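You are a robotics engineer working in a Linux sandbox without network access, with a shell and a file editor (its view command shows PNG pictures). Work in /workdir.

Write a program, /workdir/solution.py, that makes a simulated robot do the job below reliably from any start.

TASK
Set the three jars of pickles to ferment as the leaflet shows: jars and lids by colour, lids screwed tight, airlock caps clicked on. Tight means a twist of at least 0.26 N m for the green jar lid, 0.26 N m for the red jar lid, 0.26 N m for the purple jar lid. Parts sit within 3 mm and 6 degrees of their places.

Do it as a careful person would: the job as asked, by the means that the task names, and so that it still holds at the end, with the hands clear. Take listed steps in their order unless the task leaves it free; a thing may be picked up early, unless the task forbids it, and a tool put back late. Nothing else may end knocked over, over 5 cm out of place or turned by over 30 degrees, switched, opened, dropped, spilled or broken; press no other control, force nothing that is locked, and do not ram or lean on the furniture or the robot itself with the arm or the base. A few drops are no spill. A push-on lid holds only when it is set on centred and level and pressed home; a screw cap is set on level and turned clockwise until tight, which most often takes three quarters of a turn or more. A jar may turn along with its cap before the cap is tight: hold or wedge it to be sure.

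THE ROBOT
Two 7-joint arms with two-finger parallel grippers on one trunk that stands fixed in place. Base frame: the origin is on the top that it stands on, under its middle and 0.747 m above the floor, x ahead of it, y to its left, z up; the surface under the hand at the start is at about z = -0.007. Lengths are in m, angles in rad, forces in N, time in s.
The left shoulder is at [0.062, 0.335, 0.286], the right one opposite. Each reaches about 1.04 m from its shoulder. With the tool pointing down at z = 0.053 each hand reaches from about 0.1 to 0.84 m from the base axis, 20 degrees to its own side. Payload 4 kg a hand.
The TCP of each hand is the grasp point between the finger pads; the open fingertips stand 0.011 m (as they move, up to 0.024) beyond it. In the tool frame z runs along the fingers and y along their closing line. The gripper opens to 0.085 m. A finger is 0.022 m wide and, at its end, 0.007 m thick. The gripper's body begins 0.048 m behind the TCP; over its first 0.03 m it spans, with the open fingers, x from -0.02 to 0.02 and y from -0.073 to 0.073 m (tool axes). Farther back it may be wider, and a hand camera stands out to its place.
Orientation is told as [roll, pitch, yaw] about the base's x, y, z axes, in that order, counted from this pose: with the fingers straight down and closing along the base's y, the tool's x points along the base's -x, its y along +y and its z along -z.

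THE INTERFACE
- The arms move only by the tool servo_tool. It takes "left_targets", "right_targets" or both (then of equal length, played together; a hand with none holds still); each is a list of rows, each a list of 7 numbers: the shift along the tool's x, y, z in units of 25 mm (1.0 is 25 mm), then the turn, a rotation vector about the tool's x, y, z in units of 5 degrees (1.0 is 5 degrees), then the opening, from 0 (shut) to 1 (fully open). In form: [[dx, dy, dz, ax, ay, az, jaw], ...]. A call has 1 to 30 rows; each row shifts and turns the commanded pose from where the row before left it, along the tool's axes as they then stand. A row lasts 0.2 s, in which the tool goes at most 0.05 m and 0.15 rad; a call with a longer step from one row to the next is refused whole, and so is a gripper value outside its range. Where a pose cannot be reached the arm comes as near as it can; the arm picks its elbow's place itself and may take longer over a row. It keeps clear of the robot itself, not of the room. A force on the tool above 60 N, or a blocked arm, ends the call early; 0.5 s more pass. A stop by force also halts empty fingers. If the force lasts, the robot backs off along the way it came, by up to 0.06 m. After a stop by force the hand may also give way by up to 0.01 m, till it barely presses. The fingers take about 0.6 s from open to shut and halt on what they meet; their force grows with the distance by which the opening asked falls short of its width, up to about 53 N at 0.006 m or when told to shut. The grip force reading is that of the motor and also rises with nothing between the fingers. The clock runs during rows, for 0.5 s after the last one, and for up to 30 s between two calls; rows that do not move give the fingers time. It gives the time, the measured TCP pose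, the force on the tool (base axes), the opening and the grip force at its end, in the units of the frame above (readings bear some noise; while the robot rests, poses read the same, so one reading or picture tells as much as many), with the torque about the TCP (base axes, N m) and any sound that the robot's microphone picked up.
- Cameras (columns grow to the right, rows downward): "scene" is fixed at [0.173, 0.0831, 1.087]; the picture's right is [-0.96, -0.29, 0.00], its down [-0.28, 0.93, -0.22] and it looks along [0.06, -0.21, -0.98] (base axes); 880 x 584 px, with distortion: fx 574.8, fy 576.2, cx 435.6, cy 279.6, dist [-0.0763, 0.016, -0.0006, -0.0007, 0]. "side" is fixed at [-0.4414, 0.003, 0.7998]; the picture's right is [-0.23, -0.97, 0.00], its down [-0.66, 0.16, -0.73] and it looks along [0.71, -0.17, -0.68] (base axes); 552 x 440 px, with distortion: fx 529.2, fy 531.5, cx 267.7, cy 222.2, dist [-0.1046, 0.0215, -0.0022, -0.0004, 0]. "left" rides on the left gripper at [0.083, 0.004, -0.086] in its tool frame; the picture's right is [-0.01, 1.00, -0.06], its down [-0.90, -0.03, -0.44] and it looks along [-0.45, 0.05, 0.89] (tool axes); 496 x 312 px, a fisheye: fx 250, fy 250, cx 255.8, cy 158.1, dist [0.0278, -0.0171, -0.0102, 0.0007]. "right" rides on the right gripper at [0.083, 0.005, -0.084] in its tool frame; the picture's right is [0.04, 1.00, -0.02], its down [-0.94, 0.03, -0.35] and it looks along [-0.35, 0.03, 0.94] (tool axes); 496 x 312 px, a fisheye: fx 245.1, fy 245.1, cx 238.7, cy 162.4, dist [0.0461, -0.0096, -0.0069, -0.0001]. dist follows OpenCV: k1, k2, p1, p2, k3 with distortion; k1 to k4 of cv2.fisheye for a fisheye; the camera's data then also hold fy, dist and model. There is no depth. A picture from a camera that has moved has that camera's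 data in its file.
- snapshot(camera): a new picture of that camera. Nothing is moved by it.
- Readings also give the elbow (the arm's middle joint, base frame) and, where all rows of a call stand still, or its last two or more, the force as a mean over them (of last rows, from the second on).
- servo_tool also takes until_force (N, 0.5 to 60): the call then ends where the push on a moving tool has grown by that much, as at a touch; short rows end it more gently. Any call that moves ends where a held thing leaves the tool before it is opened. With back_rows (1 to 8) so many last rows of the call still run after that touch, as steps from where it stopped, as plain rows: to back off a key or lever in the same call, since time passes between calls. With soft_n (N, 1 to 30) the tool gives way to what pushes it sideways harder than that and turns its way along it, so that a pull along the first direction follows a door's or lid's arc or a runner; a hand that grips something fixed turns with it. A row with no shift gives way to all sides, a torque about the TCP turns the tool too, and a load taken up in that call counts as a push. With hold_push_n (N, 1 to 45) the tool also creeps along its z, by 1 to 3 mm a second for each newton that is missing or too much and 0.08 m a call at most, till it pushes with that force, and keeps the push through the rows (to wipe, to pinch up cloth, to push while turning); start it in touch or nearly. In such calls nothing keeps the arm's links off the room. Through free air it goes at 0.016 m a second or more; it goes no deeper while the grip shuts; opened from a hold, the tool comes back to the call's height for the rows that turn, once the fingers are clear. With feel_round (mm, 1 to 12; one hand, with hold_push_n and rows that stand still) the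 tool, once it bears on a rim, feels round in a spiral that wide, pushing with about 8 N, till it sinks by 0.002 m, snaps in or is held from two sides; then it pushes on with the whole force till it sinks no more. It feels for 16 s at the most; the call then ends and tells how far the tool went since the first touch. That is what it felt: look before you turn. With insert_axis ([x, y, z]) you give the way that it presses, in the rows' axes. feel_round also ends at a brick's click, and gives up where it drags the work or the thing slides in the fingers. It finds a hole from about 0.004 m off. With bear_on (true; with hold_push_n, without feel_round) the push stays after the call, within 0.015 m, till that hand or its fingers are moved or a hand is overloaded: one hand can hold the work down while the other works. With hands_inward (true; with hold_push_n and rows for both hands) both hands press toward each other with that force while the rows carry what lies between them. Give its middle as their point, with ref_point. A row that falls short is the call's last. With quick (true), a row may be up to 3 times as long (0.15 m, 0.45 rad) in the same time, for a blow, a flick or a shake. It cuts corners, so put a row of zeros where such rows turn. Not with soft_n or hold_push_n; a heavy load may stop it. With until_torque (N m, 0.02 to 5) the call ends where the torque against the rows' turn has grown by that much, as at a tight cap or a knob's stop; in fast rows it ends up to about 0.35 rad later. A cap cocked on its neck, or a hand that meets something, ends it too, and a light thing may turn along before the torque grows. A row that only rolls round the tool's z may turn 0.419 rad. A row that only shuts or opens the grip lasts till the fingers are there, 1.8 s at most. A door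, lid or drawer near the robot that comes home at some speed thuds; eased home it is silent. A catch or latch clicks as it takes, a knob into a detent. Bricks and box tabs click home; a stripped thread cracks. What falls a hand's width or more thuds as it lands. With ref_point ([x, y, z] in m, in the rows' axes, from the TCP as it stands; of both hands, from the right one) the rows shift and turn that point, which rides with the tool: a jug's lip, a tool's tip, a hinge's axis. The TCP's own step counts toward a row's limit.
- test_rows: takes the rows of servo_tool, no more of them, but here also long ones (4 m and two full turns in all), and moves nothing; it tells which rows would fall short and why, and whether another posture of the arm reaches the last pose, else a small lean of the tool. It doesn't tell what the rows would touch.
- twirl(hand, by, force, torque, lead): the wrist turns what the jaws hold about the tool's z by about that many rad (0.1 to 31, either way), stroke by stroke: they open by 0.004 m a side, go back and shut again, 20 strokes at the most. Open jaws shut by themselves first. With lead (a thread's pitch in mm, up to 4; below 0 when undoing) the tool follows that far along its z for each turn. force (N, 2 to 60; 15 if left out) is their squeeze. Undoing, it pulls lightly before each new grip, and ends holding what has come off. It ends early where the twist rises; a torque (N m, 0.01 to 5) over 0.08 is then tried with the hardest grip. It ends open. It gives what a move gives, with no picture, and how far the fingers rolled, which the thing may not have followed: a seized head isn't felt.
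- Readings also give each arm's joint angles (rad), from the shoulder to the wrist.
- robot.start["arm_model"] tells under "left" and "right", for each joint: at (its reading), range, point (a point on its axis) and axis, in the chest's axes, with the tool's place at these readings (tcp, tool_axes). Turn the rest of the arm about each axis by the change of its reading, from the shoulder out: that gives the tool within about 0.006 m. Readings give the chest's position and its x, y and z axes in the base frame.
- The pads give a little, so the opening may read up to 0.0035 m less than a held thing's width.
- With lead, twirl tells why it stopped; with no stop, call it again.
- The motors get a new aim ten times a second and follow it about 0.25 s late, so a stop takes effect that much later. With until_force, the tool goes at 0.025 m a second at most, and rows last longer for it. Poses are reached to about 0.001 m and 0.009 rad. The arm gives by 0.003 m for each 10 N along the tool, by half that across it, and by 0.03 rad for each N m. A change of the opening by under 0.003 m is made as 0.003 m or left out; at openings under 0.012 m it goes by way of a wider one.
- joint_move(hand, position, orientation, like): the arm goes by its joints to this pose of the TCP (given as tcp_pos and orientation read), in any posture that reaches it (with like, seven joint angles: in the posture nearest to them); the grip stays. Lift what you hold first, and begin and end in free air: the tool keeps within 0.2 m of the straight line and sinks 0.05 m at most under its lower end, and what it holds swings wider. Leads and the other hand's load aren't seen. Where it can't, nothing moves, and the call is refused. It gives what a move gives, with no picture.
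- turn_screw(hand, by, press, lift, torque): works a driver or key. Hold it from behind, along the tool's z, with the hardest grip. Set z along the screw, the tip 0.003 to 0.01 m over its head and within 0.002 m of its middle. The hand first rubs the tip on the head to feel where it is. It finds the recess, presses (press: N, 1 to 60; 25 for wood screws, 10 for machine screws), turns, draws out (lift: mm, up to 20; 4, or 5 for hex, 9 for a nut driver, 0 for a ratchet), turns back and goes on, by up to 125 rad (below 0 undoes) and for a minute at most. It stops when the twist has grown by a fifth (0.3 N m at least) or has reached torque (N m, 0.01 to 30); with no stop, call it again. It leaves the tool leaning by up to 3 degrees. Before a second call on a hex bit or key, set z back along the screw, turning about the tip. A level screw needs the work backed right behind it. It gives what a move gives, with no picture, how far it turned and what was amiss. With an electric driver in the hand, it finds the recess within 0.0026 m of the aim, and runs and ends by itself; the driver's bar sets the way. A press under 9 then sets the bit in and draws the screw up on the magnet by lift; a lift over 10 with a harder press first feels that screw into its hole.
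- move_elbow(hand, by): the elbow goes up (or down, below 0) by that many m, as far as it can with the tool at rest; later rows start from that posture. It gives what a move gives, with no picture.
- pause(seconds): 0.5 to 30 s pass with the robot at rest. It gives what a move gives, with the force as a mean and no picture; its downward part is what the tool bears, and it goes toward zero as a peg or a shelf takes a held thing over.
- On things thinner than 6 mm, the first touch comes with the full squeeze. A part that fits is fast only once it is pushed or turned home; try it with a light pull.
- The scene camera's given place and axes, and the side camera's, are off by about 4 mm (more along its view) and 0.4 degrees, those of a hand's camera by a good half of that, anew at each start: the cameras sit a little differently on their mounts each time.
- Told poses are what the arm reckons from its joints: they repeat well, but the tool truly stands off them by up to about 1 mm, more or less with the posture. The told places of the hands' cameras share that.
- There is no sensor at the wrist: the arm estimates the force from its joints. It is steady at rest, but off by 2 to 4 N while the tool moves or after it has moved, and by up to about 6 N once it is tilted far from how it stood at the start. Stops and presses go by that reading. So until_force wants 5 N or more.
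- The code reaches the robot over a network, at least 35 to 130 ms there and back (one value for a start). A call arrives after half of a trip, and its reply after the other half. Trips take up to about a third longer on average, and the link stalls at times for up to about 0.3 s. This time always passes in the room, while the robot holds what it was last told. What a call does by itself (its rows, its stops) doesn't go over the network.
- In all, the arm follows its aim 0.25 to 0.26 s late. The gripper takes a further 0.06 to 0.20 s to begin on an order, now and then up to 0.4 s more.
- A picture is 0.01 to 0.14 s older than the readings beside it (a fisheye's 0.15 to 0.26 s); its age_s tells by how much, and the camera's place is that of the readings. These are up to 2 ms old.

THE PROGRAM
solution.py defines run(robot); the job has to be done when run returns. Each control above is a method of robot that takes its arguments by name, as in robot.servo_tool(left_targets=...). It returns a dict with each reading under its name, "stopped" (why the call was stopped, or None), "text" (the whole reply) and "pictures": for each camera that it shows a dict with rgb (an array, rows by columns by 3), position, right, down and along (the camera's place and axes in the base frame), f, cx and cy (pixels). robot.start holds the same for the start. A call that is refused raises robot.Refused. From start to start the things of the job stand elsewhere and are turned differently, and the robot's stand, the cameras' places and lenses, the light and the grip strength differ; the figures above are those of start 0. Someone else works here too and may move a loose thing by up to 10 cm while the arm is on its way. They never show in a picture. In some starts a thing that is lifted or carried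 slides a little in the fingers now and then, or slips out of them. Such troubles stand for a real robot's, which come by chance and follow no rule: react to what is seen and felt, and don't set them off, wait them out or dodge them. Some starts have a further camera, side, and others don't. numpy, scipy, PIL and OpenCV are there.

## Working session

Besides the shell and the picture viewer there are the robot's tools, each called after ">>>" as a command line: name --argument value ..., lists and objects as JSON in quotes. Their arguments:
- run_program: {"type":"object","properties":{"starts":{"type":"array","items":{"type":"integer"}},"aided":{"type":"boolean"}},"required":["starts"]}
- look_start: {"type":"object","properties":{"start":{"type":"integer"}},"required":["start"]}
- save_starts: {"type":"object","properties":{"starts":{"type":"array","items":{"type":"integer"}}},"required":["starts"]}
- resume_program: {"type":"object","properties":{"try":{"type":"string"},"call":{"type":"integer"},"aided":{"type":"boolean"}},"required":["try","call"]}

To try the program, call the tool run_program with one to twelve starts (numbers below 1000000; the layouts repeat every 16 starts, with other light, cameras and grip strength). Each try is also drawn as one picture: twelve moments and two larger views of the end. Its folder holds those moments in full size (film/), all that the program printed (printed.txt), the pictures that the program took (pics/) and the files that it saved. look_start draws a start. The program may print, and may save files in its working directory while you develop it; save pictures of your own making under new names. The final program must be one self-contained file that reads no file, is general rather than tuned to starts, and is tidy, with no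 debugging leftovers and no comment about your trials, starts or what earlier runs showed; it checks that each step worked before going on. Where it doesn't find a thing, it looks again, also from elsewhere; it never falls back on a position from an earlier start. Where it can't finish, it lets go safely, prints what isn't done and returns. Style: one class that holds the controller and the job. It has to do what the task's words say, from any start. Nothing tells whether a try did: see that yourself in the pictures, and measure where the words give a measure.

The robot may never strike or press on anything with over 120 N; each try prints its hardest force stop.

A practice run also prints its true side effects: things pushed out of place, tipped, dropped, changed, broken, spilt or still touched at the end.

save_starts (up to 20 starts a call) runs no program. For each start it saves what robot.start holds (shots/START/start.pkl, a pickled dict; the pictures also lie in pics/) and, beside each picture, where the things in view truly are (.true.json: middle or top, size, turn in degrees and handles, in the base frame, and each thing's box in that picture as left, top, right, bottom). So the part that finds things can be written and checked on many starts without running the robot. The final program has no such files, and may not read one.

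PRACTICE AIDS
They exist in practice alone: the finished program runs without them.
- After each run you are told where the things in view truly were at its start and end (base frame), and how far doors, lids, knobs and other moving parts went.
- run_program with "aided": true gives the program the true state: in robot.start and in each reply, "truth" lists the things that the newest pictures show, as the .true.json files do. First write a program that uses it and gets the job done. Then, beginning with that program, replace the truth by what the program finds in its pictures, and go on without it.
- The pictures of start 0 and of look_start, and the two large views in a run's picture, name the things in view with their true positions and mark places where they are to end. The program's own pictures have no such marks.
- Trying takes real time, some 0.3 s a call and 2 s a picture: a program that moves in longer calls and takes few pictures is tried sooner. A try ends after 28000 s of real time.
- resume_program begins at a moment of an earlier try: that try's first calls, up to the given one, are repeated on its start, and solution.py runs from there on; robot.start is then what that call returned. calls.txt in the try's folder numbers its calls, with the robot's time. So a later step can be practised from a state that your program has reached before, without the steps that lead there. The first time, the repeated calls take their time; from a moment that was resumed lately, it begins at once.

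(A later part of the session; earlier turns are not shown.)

View /workdir/v/scene0.jpg

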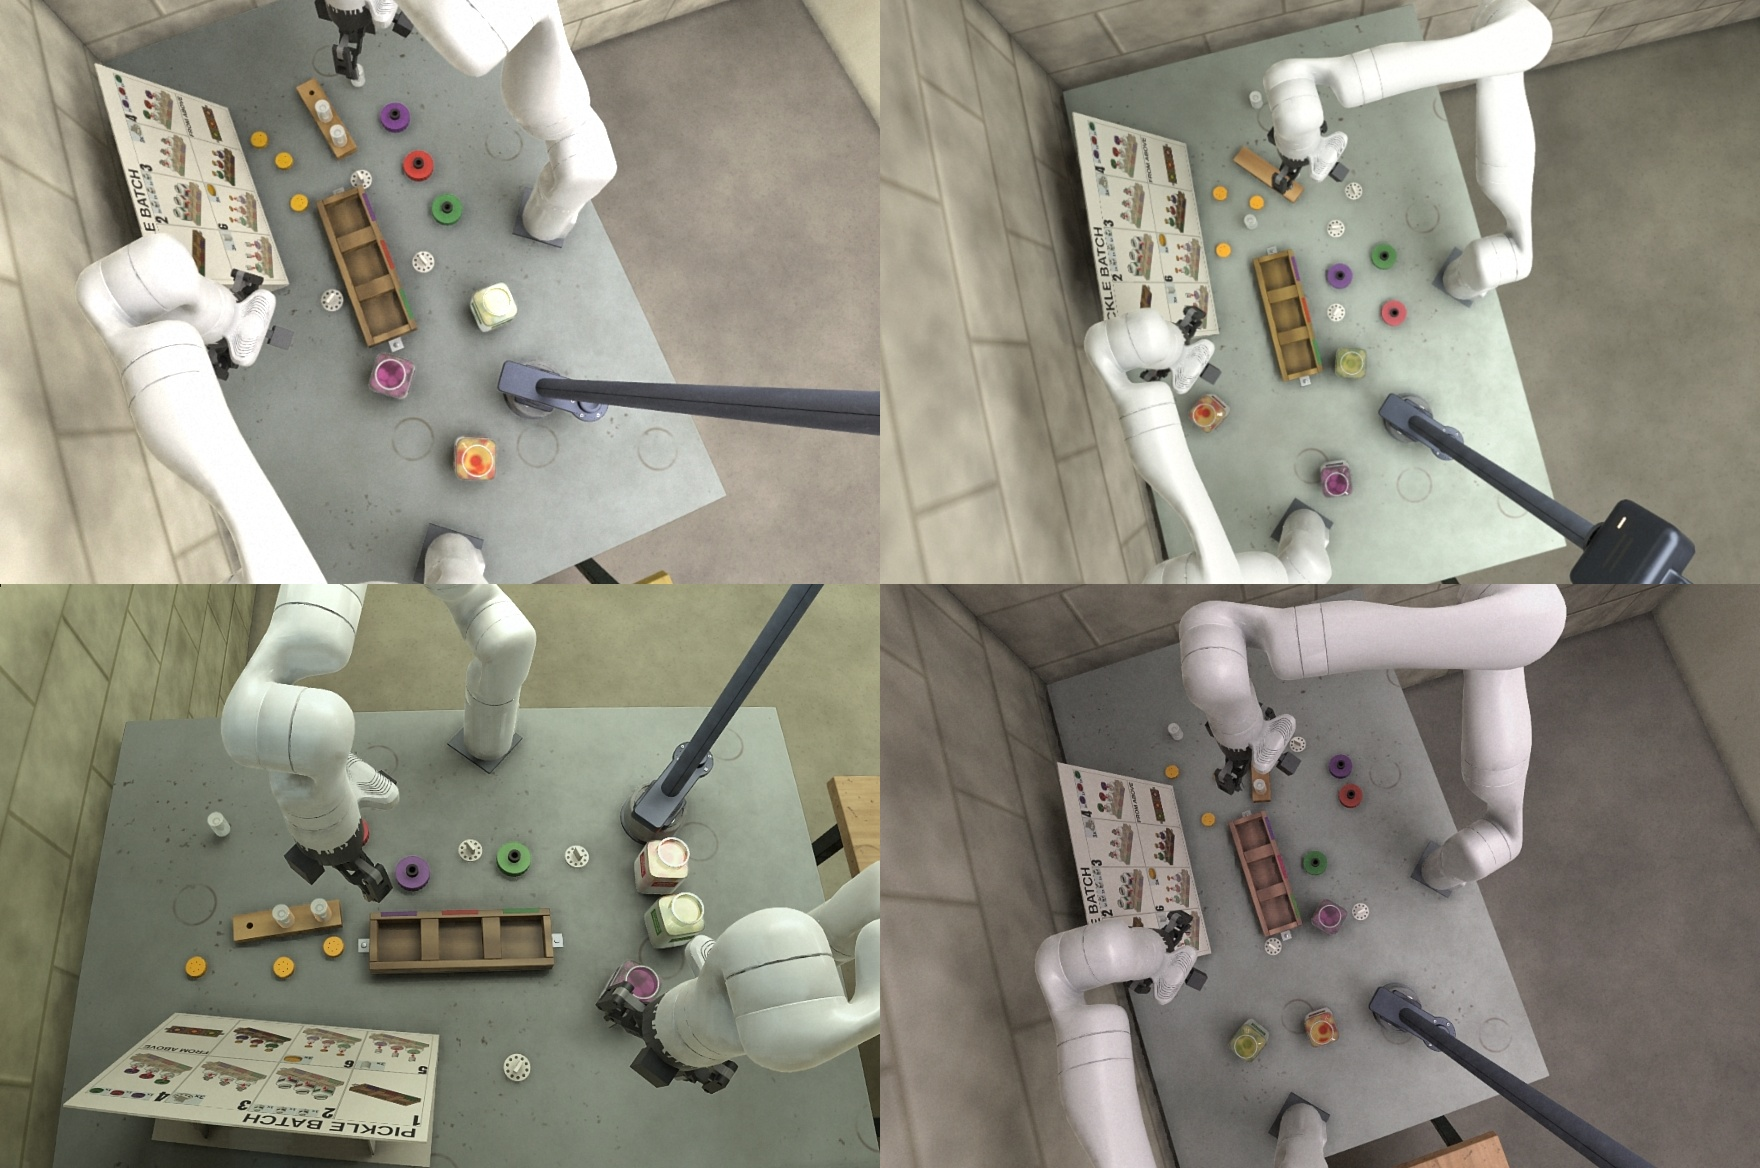

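View /workdir/v/scene1.jpg

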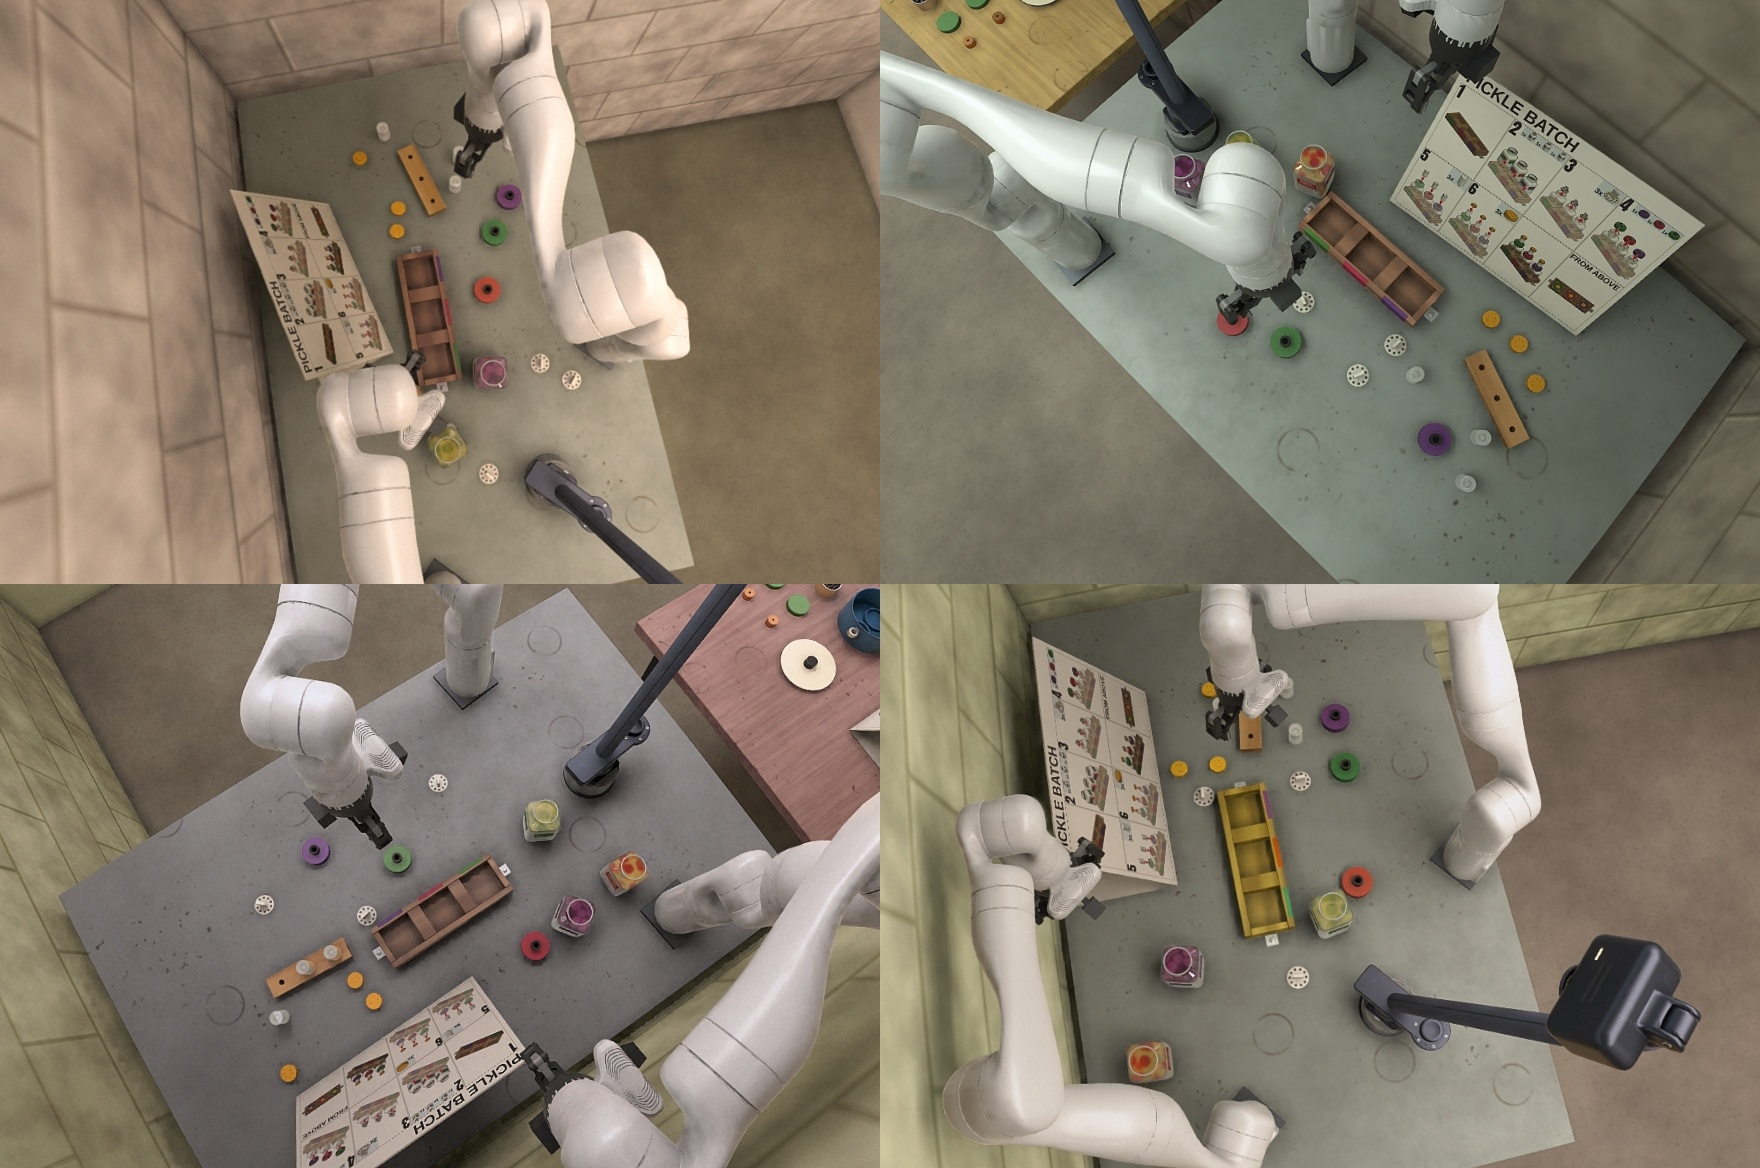

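View /workdir/v/scene2.jpg

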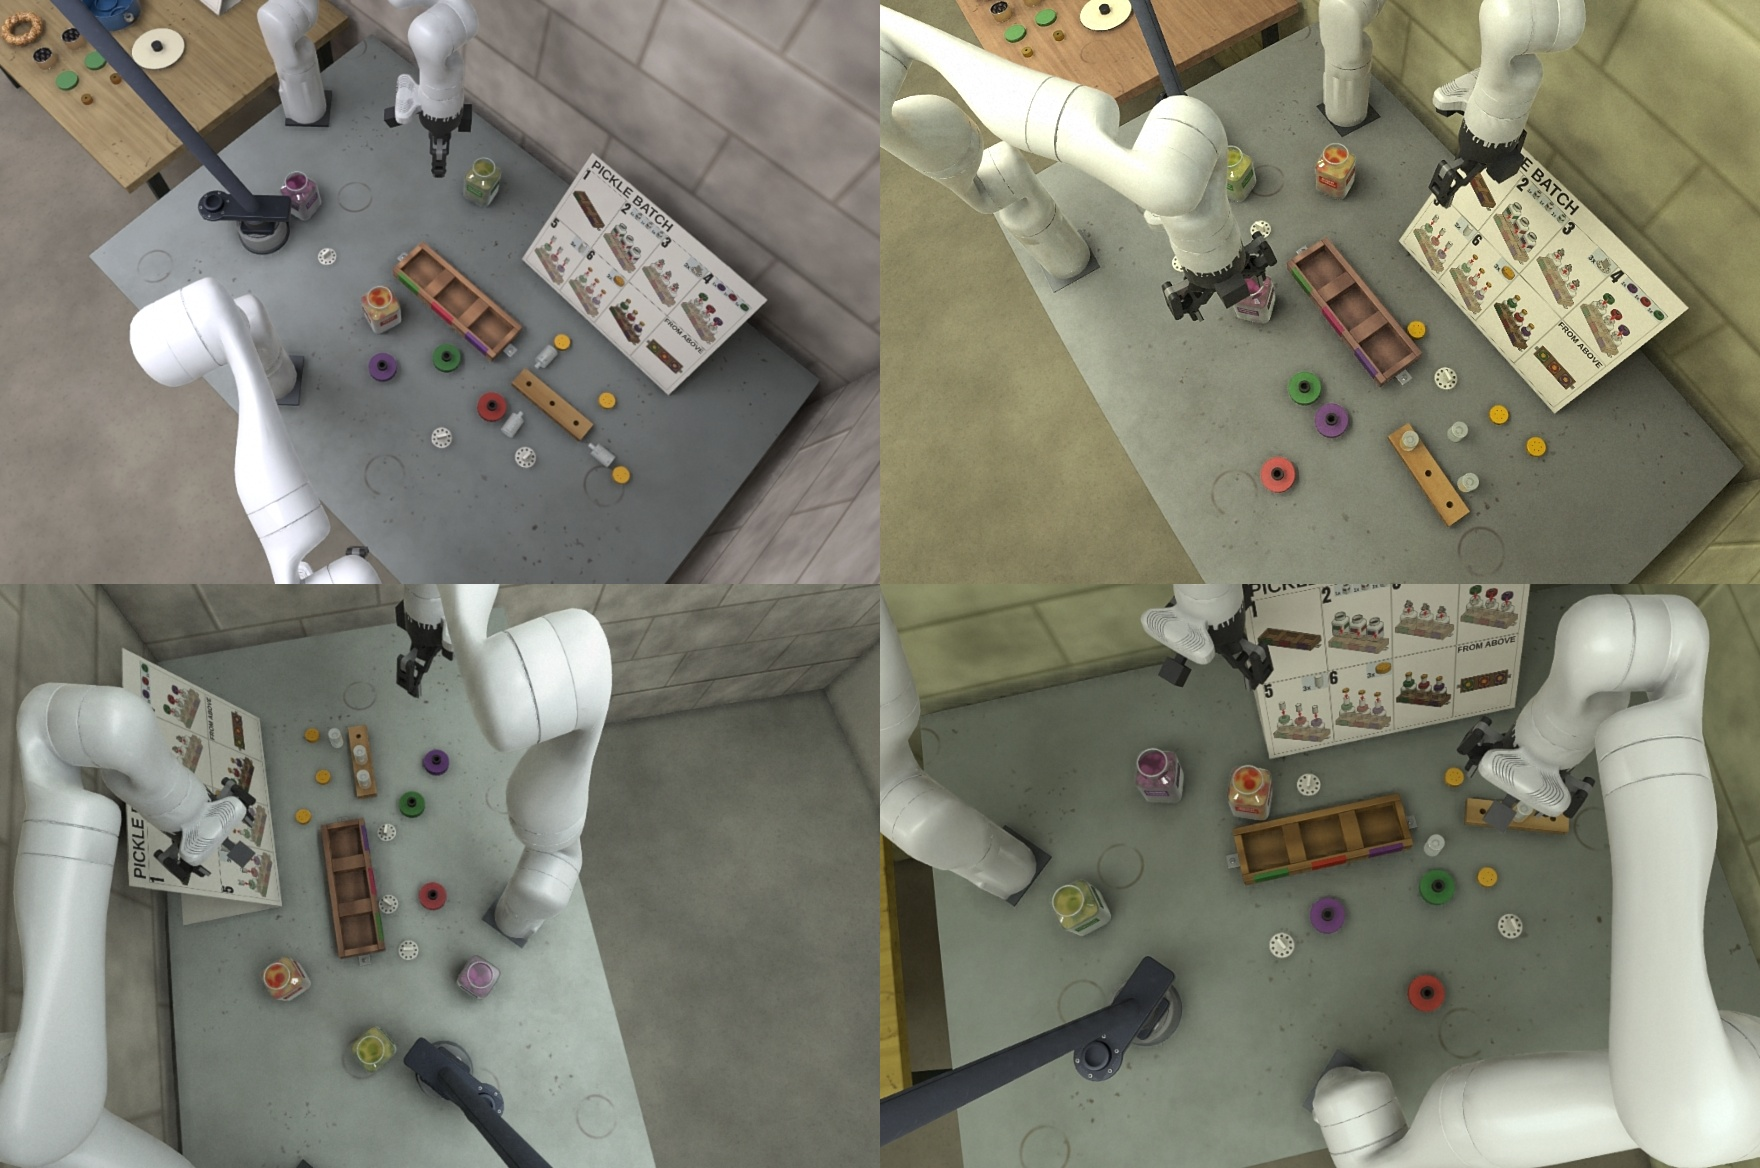

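View /workdir/v/scene3.jpg

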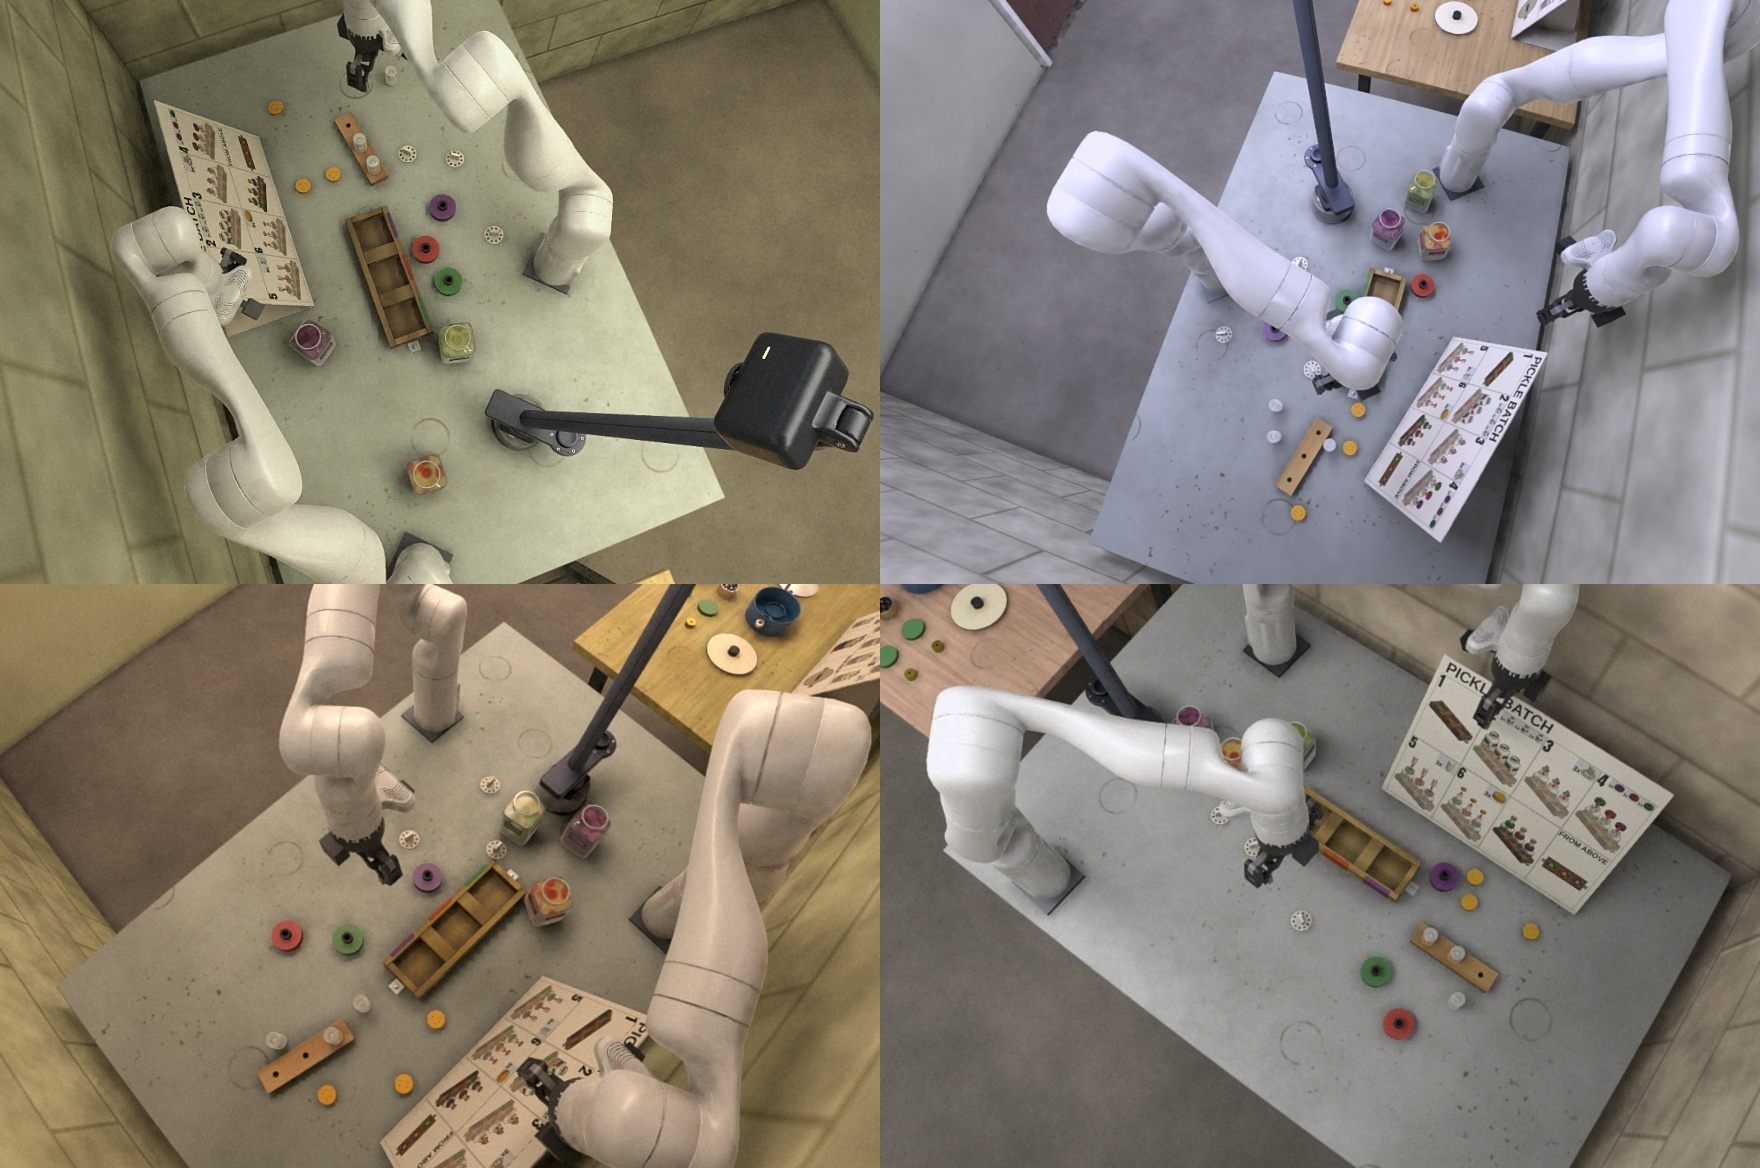

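```bash
cd /workdir; python3 -c "
import pickle,json,os,numpy as np
for i in range(16):
    d=pickle.load(open(f'shots/{i}/start.pkl','rb'))
    print(i,d['left_tcp_pos'],d['right_tcp_pos'],d['left_orientation'],d['right_orientation'],list(d['pictures']),d['pictures']['scene']['position'],d['pictures']['scene']['f'],d['left_joint angles'],d['right_joint angles'])
    p=f'shots/{i}/pics/000_scene.true.json'
    if os.path.exists(p):
        T=json.load(open(p))['things']
        seen={}
        for t in T: seen.setdefault(t['name'].split()[-1],(t['size'],t['foot_top_z']))
        print('   ',len(T),seen, set(t['tilt'] for t in T))
"
```

```text
0 [0.4559, 0.0595, 0.2706] [0.4515, -0.4352, 0.2399] [0.0, 0.0, 0.0] [0.0, 0.0, 0.001] ['scene', 'right', 'left', 'side'] [0.173  0.0831 1.087 ] 574.8 [0.337, 0.471, -0.412, 1.405, 0.19, 1.304, 2.382] [0.503, 0.44, 1.098, 1.756, -0.419, 1.206, -2.429]
    16 {'jar': ([0.07, 0.07, 0.11], [-0.007, 0.104]), 'press': ([0.043, 0.043, 0.028], [-0.007, 0.021]), 'airlock': ([0.029, 0.029, 0.056], [-0.001, 0.056]), 'lid': ([0.061, 0.061, 0.029], [-0.007, 0.022]), 'cap': ([0.036, 0.034, 0.011], [-0.007, 0.005]), 'stand': ([0.184, 0.045, 0.019], [-0.007, 0.013])} {0}
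1 [0.4465, 0.1087, 0.329] [0.4602, -0.2897, 0.272] [0.0, 0.0, 0.0] [0.0, -0.002, -0.001] ['scene', 'right', 'left', 'side'] [ 0.2274 -0.0039  1.4533] 650.7 [0.199, 0.365, -0.473, 1.381, 0.164, 1.435, 2.475] [-0.749, 0.738, -1.538, 1.644, 0.742, 1.492, 2.293]
2 [0.4293, 0.164, 0.3192] [0.4861, -0.2421, 0.2967] [-0.004, 0.0, 0.0] [0.0, 0.0, 0.002] ['scene', 'right', 'left', 'side'] [0.6344 0.0507 1.054 ] 648.3 [-0.29, 0.394, -1.025, 1.525, 0.337, 1.41, 2.386] [-0.363, 0.44, -0.855, 1.489, 0.335, 1.365, 2.63]
    16 {'jar': ([0.069, 0.069, 0.109], [-0.004, 0.105]), 'press': ([0.042, 0.042, 0.027], [-0.004, 0.023]), 'airlock': ([0.028, 0.028, 0.055], [0.002, 0.057]), 'lid': ([0.06, 0.06, 0.028], [-0.004, 0.024]), 'cap': ([0.036, 0.034, 0.011], [-0.004, 0.007]), 'stand': ([0.181, 0.044, 0.019], [-0.004, 0.015])} {0}
3 [0.4482, 0.1028, 0.265] [0.4838, -0.2479, 0.3256] [0.0, 0.0, 0.0] [0.0, -0.002, 0.002] ['scene', 'right', 'left', 'side'] [ 0.2397 -0.0404  1.1011] 470.2 [0.126, 0.44, -0.602, 1.517, 0.257, 1.264, 2.381] [-0.513, 0.524, -1.168, 1.424, 0.48, 1.503, 2.508]
    16 {'jar': ([0.065, 0.065, 0.103], [-0.006, 0.097]), 'press': ([0.04, 0.04, 0.026], [-0.006, 0.02]), 'airlock': ([0.027, 0.027, 0.053], [0.0, 0.052]), 'lid': ([0.057, 0.057, 0.027], [-0.006, 0.021]), 'cap': ([0.034, 0.032, 0.011], [-0.006, 0.005]), 'leaflet': ([0.417, 0.191, 0.263], [-0.006, 0.257])} {0}
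4 [0.376, 0.0075, 0.272] [0.4905, -0.4167, 0.3167] [0.0, 0.0, -0.002] [0.0, 0.0, 0.0] ['scene', 'right', 'left', 'side'] [ 0.3239 -0.0707  1.0939] 472.0 [0.766, 0.372, -0.038, 1.513, 0.014, 1.258, 2.337] [0.583, 0.527, 1.292, 1.475, -0.504, 1.515, -2.443]
    16 {'jar': ([0.07, 0.07, 0.111], [-0.005, 0.106]), 'press': ([0.043, 0.043, 0.028], [-0.005, 0.023]), 'airlock': ([0.029, 0.029, 0.057], [-0.005, 0.051]), 'lid': ([0.061, 0.061, 0.029], [-0.005, 0.024]), 'cap': ([0.036, 0.035, 0.011], [-0.005, 0.006]), 'stand': ([0.185, 0.045, 0.02], [-0.005, 0.014])} {0}
5 [0.3887, 0.2454, 0.3453] [0.4429, -0.1221, 0.286] [0.0, 0.0, 0.0] [0.0, 0.0, 0.0] ['scene', 'right', 'left', 'side'] [ 0.6336 -0.1878  1.0703] 576.0 [-0.19, 0.093, -0.482, 1.651, 0.044, 1.408, 2.845] [0.108, 0.38, -0.555, 1.518, 0.204, 1.302, 2.456]
    16 {'jar': ([0.067, 0.067, 0.107], [-0.009, 0.097]), 'press': ([0.041, 0.041, 0.027], [-0.009, 0.017]), 'airlock': ([0.028, 0.028, 0.054], [-0.009, 0.045]), 'lid': ([0.059, 0.059, 0.028], [-0.009, 0.018]), 'cap': ([0.035, 0.033, 0.011], [-0.009, 0.002]), 'leaflet': ([0.443, 0.203, 0.28], [-0.009, 0.271])} {0}
6 [0.4694, 0.3507, 0.3341] [0.4424, -0.1257, 0.2847] [0.0, 0.0, 0.0] [0.0, 0.0, -0.002] ['scene', 'right', 'left', 'side'] [0.4828 0.163  1.0705] 541.0 [0.199, 0.241, 0.333, 1.503, -0.08, 1.412, -3.004] [0.068, 0.386, -0.606, 1.527, 0.223, 1.299, 2.44]
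    16 {'jar': ([0.064, 0.064, 0.101], [-0.009, 0.093]), 'press': ([0.039, 0.039, 0.025], [-0.009, 0.017]), 'airlock': ([0.026, 0.026, 0.052], [-0.003, 0.049]), 'lid': ([0.056, 0.056, 0.026], [-0.009, 0.018]), 'cap': ([0.033, 0.032, 0.01], [-0.009, 0.002]), 'leaflet': ([0.406, 0.186, 0.256], [-0.009, 0.248])} {0}
7 [0.4993, 0.2157, 0.2918] [0.5071, -0.1963, 0.2529] [0.0, -0.002, 0.004] [0.002, 0.0, -0.002] ['scene', 'right', 'left', 'side'] [0.0399 0.2126 1.4553] 770.0 [-0.377, 0.571, -1.072, 1.436, 0.501, 1.426, 2.44] [-0.25, 0.571, -0.887, 1.48, 0.447, 1.302, 2.461]
    16 {'jar': ([0.069, 0.069, 0.109], [-0.005, 0.105]), 'press': ([0.042, 0.042, 0.027], [-0.005, 0.023]), 'airlock': ([0.028, 0.028, 0.056], [-0.005, 0.051]), 'lid': ([0.06, 0.06, 0.028], [-0.005, 0.024]), 'cap': ([0.036, 0.034, 0.011], [-0.005, 0.006]), 'stand': ([0.182, 0.045, 0.019], [-0.005, 0.014])} {0}
8 [0.3747, 0.0331, 0.2685] [0.281, -0.7397, 0.2838] [-0.002, 0.0, 0.0] [0.0, 0.0, 0.0] ['scene', 'right', 'left', 'side'] [ 0.3744 -0.7352  1.3869] 725.4 [0.667, 0.335, -0.119, 1.581, 0.04, 1.225, 2.351] [-1.171, 0.4, -0.138, 1.433, 0.056, 1.311, -2.114]
    15 {'jar': ([0.065, 0.065, 0.102], [-0.008, 0.095]), 'press': ([0.039, 0.039, 0.026], [-0.008, 0.018]), 'airlock': ([0.027, 0.027, 0.052], [-0.013, 0.023]), 'lid': ([0.056, 0.056, 0.027], [-0.008, 0.019]), 'cap': ([0.034, 0.032, 0.01], [-0.008, 0.002])} {0, 90}
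9 [0.479, 0.2557, 0.3018] [0.4424, -0.1262, 0.3057] [0.0, 0.0, -0.002] [0.0, -0.002, -0.001] ['scene', 'right', 'left', 'side'] [ 0.7815 -0.186   1.0461] 607.7 [-0.36, 0.389, -0.771, 1.51, 0.272, 1.354, 2.709] [-0.01, 0.396, -0.735, 1.475, 0.269, 1.372, 2.402]
    16 {'jar': ([0.066, 0.066, 0.105], [-0.001, 0.103]), 'press': ([0.04, 0.04, 0.026], [-0.001, 0.025]), 'airlock': ([0.027, 0.027, 0.053], [0.004, 0.058]), 'lid': ([0.058, 0.058, 0.027], [-0.001, 0.026]), 'cap': ([0.034, 0.033, 0.011], [-0.001, 0.009]), 'leaflet': ([0.427, 0.196, 0.27], [-0.001, 0.269])} {0}
10 [0.4536, -0.0732, 0.3501] [0.4036, -0.4998, 0.3221] [0.0, 0.0, 0.002] [-0.002, -0.002, 0.002] ['scene', 'right', 'left', 'side'] [ 0.0646 -0.0551  1.0533] 529.7 [0.546, 0.716, -0.679, 0.799, 0.431, 1.733, 2.121] [0.222, 0.218, 0.857, 1.63, -0.168, 1.367, -2.482]
    16 {'jar': ([0.065, 0.065, 0.103], [-0.005, 0.098]), 'press': ([0.04, 0.04, 0.026], [-0.005, 0.02]), 'airlock': ([0.027, 0.027, 0.052], [0.0, 0.053]), 'lid': ([0.057, 0.057, 0.027], [-0.005, 0.021]), 'cap': ([0.034, 0.032, 0.01], [-0.005, 0.005]), 'stand': ([0.171, 0.042, 0.018], [-0.005, 0.013])} {0}
11 [0.443, 0.1233, 0.2868] [0.4696, -0.2728, 0.3437] [0.0, 0.0, 0.0] [0.0, 0.0, 0.0] ['scene', 'right', 'left', 'side'] [ 0.0917 -0.2212  1.1067] 689.0 [0.042, 0.398, -0.656, 1.517, 0.248, 1.312, 2.417] [-0.635, 0.506, -1.267, 1.431, 0.48, 1.55, 2.541]
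    16 {'jar': ([0.065, 0.065, 0.103], [-0.003, 0.1]), 'press': ([0.04, 0.04, 0.026], [-0.003, 0.022]), 'airlock': ([0.027, 0.027, 0.052], [-0.003, 0.049]), 'lid': ([0.057, 0.057, 0.027], [-0.003, 0.023]), 'cap': ([0.034, 0.032, 0.01], [-0.003, 0.007]), 'leaflet': ([0.442, 0.203, 0.279], [-0.003, 0.276])} {0}
12 [0.5396, 0.0636, 0.2892] [0.5198, -0.4456, 0.2692] [0.0, 0.0, 0.002] [0.0, 0.0, 0.002] ['scene', 'right', 'left', 'side'] [0.1226 0.1649 1.4092] 708.1 [0.307, 0.632, -0.403, 1.075, 0.236, 1.477, 2.48] [0.293, 0.515, 0.878, 1.461, -0.398, 1.351, -2.534]
    16 {'jar': ([0.066, 0.066, 0.105], [-0.007, 0.097]), 'press': ([0.04, 0.04, 0.026], [-0.007, 0.019]), 'airlock': ([0.027, 0.027, 0.053], [-0.001, 0.052]), 'lid': ([0.058, 0.058, 0.027], [-0.007, 0.02]), 'cap': ([0.034, 0.033, 0.011], [-0.007, 0.003]), 'stand': ([0.174, 0.043, 0.018], [-0.007, 0.011])} {0}
13 [0.4901, 0.237, 0.3006] [0.4344, -0.1504, 0.2543] [0.0, -0.004, 0.002] [0.0, 0.0, 0.0] ['scene', 'right', 'left', 'side'] [ 0.509  -0.2158  1.0975] 474.1 [-0.48, 0.567, -1.168, 1.461, 0.522, 1.45, 2.45] [-0.009, 0.372, -0.627, 1.653, 0.232, 1.19, 2.47]
    16 {'jar': ([0.065, 0.065, 0.104], [-0.003, 0.1]), 'press': ([0.04, 0.04, 0.026], [-0.003, 0.023]), 'airlock': ([0.027, 0.027, 0.053], [-0.003, 0.05]), 'lid': ([0.057, 0.057, 0.027], [-0.003, 0.024]), 'cap': ([0.034, 0.032, 0.011], [-0.003, 0.007]), 'leaflet': ([0.389, 0.178, 0.246], [-0.003, 0.242])} {0}
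14 [0.5137, 0.3598, 0.2941] [0.452, -0.085, 0.2433] [0.0, -0.001, 0.0] [0.0, 0.0, 0.0] ['scene', 'right', 'left', 'side'] [0.6022 0.2084 1.0128] 537.7 [0.534, 0.459, 0.939, 1.477, -0.372, 1.393, -2.723] [0.271, 0.457, -0.431, 1.524, 0.199, 1.204, 2.407]
    16 {'jar': ([0.068, 0.068, 0.108], [-0.005, 0.103]), 'press': ([0.042, 0.042, 0.027], [-0.005, 0.022]), 'airlock': ([0.028, 0.028, 0.055], [0.001, 0.056]), 'lid': ([0.06, 0.06, 0.028], [-0.005, 0.023]), 'cap': ([0.035, 0.034, 0.011], [-0.005, 0.006]), 'leaflet': ([0.423, 0.194, 0.267], [-0.005, 0.262])} {0}
15 [0.5497, 0.3636, 0.2673] [0.4554, -0.0641, 0.2806] [-0.004, 0.0, 0.003] [0.002, 0.0, 0.0] ['scene', 'right', 'left', 'side'] [ 0.7366 -0.2991  1.3559] 753.4 [0.489, 0.585, 0.97, 1.405, -0.483, 1.401, -2.66] [0.396, 0.442, -0.298, 1.398, 0.129, 1.319, 2.44]
    16 {'jar': ([0.063, 0.063, 0.1], [-0.009, 0.09]), 'press': ([0.038, 0.038, 0.025], [-0.009, 0.016]), 'airlock': ([0.026, 0.026, 0.051], [-0.004, 0.047]), 'lid': ([0.055, 0.055, 0.026], [-0.009, 0.016]), 'cap': ([0.033, 0.031, 0.01], [-0.009, 0.001]), 'leaflet': ([0.44, 0.202, 0.278], [-0.009, 0.269])} {0}
```

```bash
cd /workdir; cat > tr.py <<'E'
import json,os,glob
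def truth(i):
    out={}
    for p in glob.glob(f'shots/{i}/pics/000_*.true.json'):
        for t in json.load(open(p))['things']:
            out[(t['name'],tuple(t['centre']))]=t
    return list(out.values())
E
python3 -c "
from tr import *
for i in range(16):
    T=truth(i)
    print(i,len(T),[ (t['centre'],t['yaw'],t['tilt'],t['foot_top_z']) for t in T if t['name']=='airlock'])
    print('    ',[(t['name'],t['centre'],t['yaw'],t['size']) for t in T if t['name'].split()[-1] not in('airlock','jar','lid','cap','press','stand')])
print([t for t in truth(8) if t['name']=='airlock'])
print([t for t in truth(5) if t['name']=='airlock'])
"
```

```text
0 16 [([0.5, -0.365, 0.028], -67.0, 0, [-0.001, 0.056]), ([0.547, -0.408, 0.028], 99.0, 0, [-0.001, 0.056]), ([0.511, -0.508, 0.021], 173.0, 0, [-0.007, 0.05])]
     []
1 0 []
     []
2 16 [([0.512, -0.324, 0.03], 18.0, 0, [0.002, 0.057]), ([0.559, -0.365, 0.03], -176.0, 0, [0.002, 0.057]), ([0.512, -0.576, 0.024], 103.0, 0, [-0.004, 0.051])]
     []
3 16 [([0.527, -0.286, 0.026], 85.0, 0, [0.0, 0.052]), ([0.56, -0.336, 0.026], 82.0, 0, [0.0, 0.052]), ([0.779, -0.306, 0.02], 30.0, 0, [-0.006, 0.047])]
     [('pickle batch leaflet', [0.645, 0.025, 0.126], -45.0, [0.417, 0.191, 0.263])]
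4 16 [([0.558, -0.439, 0.023], 12.0, 0, [-0.005, 0.051]), ([0.593, -0.506, 0.023], 53.0, 0, [-0.005, 0.051]), ([0.781, -0.453, 0.023], 125.0, 0, [-0.005, 0.051])]
     []
5 16 [([0.671, -0.006, 0.018], -172.0, 0, [-0.009, 0.045]), ([0.829, 0.006, 0.018], -166.0, 0, [-0.009, 0.045]), ([0.867, -0.068, 0.018], 115.0, 0, [-0.009, 0.045])]
     [('pickle batch leaflet', [0.584, 0.338, 0.131], 11.0, [0.443, 0.203, 0.28])]
6 16 [([0.637, -0.037, 0.023], -120.0, 0, [-0.003, 0.049]), ([0.694, -0.047, 0.023], -60.0, 0, [-0.003, 0.049]), ([0.79, -0.005, 0.017], -175.0, 0, [-0.009, 0.043])]
     [('pickle batch leaflet', [0.668, 0.241, 0.12], -5.0, [0.406, 0.186, 0.256])]
7 16 [([0.483, -0.31, 0.023], -104.0, 0, [-0.005, 0.051]), ([0.565, -0.38, 0.023], -112.0, 0, [-0.005, 0.051]), ([0.641, -0.257, 0.023], 137.0, 0, [-0.005, 0.051])]
     []
8 15 [([0.598, -0.272, 0.005], -42.0, 90, [-0.013, 0.023]), ([0.536, -0.405, 0.005], 145.0, 90, [-0.011, 0.022]), ([0.7, -0.459, 0.005], -129.0, 90, [-0.014, 0.024])]
     []
9 16 [([0.711, 0.019, 0.031], -66.0, 0, [0.004, 0.058]), ([0.819, 0.061, 0.025], 36.0, 0, [-0.001, 0.052]), ([0.743, 0.097, 0.025], 72.0, 0, [-0.001, 0.052])]
     [('pickle batch leaflet', [0.592, 0.348, 0.134], 4.0, [0.427, 0.196, 0.27])]
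10 16 [([0.489, -0.371, 0.027], -162.0, 0, [0.0, 0.053]), ([0.532, -0.411, 0.027], 73.0, 0, [0.0, 0.053]), ([0.605, -0.413, 0.021], 131.0, 0, [-0.005, 0.047])]
     []
11 16 [([0.469, -0.241, 0.023], -158.0, 0, [-0.003, 0.049]), ([0.597, -0.332, 0.029], 99.0, 0, [0.002, 0.055]), ([0.647, -0.316, 0.023], 111.0, 0, [-0.003, 0.049])]
     [('pickle batch leaflet', [0.686, -0.007, 0.136], -44.0, [0.442, 0.203, 0.279])]
12 16 [([0.496, -0.358, 0.025], 69.0, 0, [-0.001, 0.052]), ([0.545, -0.392, 0.025], -103.0, 0, [-0.001, 0.052]), ([0.559, -0.572, 0.019], 147.0, 0, [-0.007, 0.046])]
     []
13 16 [([0.409, -0.321, 0.023], -125.0, 0, [-0.003, 0.05]), ([0.535, -0.246, 0.023], 62.0, 0, [-0.003, 0.05]), ([0.469, -0.351, 0.023], 1.0, 0, [-0.003, 0.05])]
     [('pickle batch leaflet', [0.61, 0.002, 0.12], -58.0, [0.389, 0.178, 0.246])]
14 16 [([0.683, 0.051, 0.028], -93.0, 0, [0.001, 0.056]), ([0.764, -0.014, 0.022], -50.0, 0, [-0.005, 0.05]), ([0.608, 0.043, 0.022], 47.0, 0, [-0.005, 0.05])]
     [('pickle batch leaflet', [0.535, 0.336, 0.128], 0.0, [0.423, 0.194, 0.267])]
15 16 [([0.69, 0.04, 0.022], -171.0, 0, [-0.004, 0.047]), ([0.747, 0.044, 0.022], -149.0, 0, [-0.004, 0.047]), ([0.797, -0.019, 0.016], 148.0, 0, [-0.009, 0.041])]
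     [('pickle batch leaflet', [0.647, 0.339, 0.13], 5.0, [0.44, 0.202, 0.278])]
[{'name': 'airlock', 'centre': [0.598, -0.272, 0.005], 'size': [0.027, 0.027, 0.052], 'yaw': -42.0, 'tilt': 90, 'foot_top_z': [-0.013, 0.023], 'box': [88, 181, 112, 204]}, {'name': 'airlock', 'centre': [0.536, -0.405, 0.005], 'size': [0.027, 0.027, 0.052], 'yaw': 145.0, 'tilt': 90, 'foot_top_z': [-0.011, 0.022], 'box': [36, 145, 57, 167]}, {'name': 'airlock', 'centre': [0.7, -0.459, 0.005], 'size': [0.027, 0.027, 0.052], 'yaw': -129.0, 'tilt': 90, 'foot_top_z': [-0.014, 0.024], 'box': [47, 203, 61, 222]}]
[{'name': 'airlock', 'centre': [0.671, -0.006, 0.018], 'size': [0.028, 0.028, 0.054], 'yaw': -172.0, 'tilt': 0, 'foot_top_z': [-0.009, 0.045]}, {'name': 'airlock', 'centre': [0.829, 0.006, 0.018], 'size': [0.028, 0.028, 0.054], 'yaw': -166.0, 'tilt': 0, 'foot_top_z': [-0.009, 0.045], 'box': [139, 274, 150, 291]}, {'name': 'airlock', 'centre': [0.867, -0.068, 0.018], 'size': [0.028, 0.028, 0.054], 'yaw': 115.0, 'tilt': 0, 'foot_top_z': [-0.009, 0.045]}]
```

>>> look_start --start 8

```text
t: 0.0
left_tcp_pos: [0.3747, 0.0331, 0.2685]
left_orientation: [-0.002, 0.0, 0.0]
left_wrist_force: [0.0, 0.0, 0.0]
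left_wrist_torque: [0.0, 0.0, 0.0]
left_grip_width: 0.0852
left_grip_force: 0.1
left_joint angles: [0.667, 0.335, -0.119, 1.581, 0.04, 1.225, 2.351]
left_elbow: [0.1719, 0.249, 0.683]
right_tcp_pos: [0.281, -0.7397, 0.2838]
right_orientation: [0.0, 0.0, 0.0]
right_wrist_force: [0.0, 0.0, 0.0]
right_wrist_torque: [0.0, 0.0, 0.0]
right_grip_width: 0.0852
right_grip_force: 0.1
right_joint angles: [-1.171, 0.4, -0.138, 1.433, 0.056, 1.311, -2.114]
right_elbow: [0.119, -0.482, 0.674]
chest position: [0.0001, 0.0001, 0.2859]
chest axes: [[1.0, 0.0002, 0.0], [-0.0002, 1.0, 0.0], [0.0, 0.0, 1.0]]
pictures: runs/002_start8/pics/000_scene.png, runs/002_start8/pics/000_right.png, runs/002_start8/pics/000_left.png, runs/002_start8/pics/000_side.png
```

```bash
cd /workdir; python3 -c "
import cv2,numpy as np
a=cv2.imread('shots/8/pics/000_scene.png')[320:490,460:650]
b=cv2.imread('shots/9/pics/000_scene.png')[360:530,490:680]
c=cv2.imread('shots/2/pics/000_scene.png')[210:380,190:380]
d=cv2.imread('shots/0/pics/000_right.png')[90:260,150:340]
R=lambda x:cv2.resize(x,None,fx=4,fy=4,interpolation=cv2.INTER_CUBIC)
cv2.imwrite('v/a.png',np.vstack([np.hstack([R(a),R(b)]),np.hstack([R(c),R(d)])]))
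"
```

```text
(no output)
```

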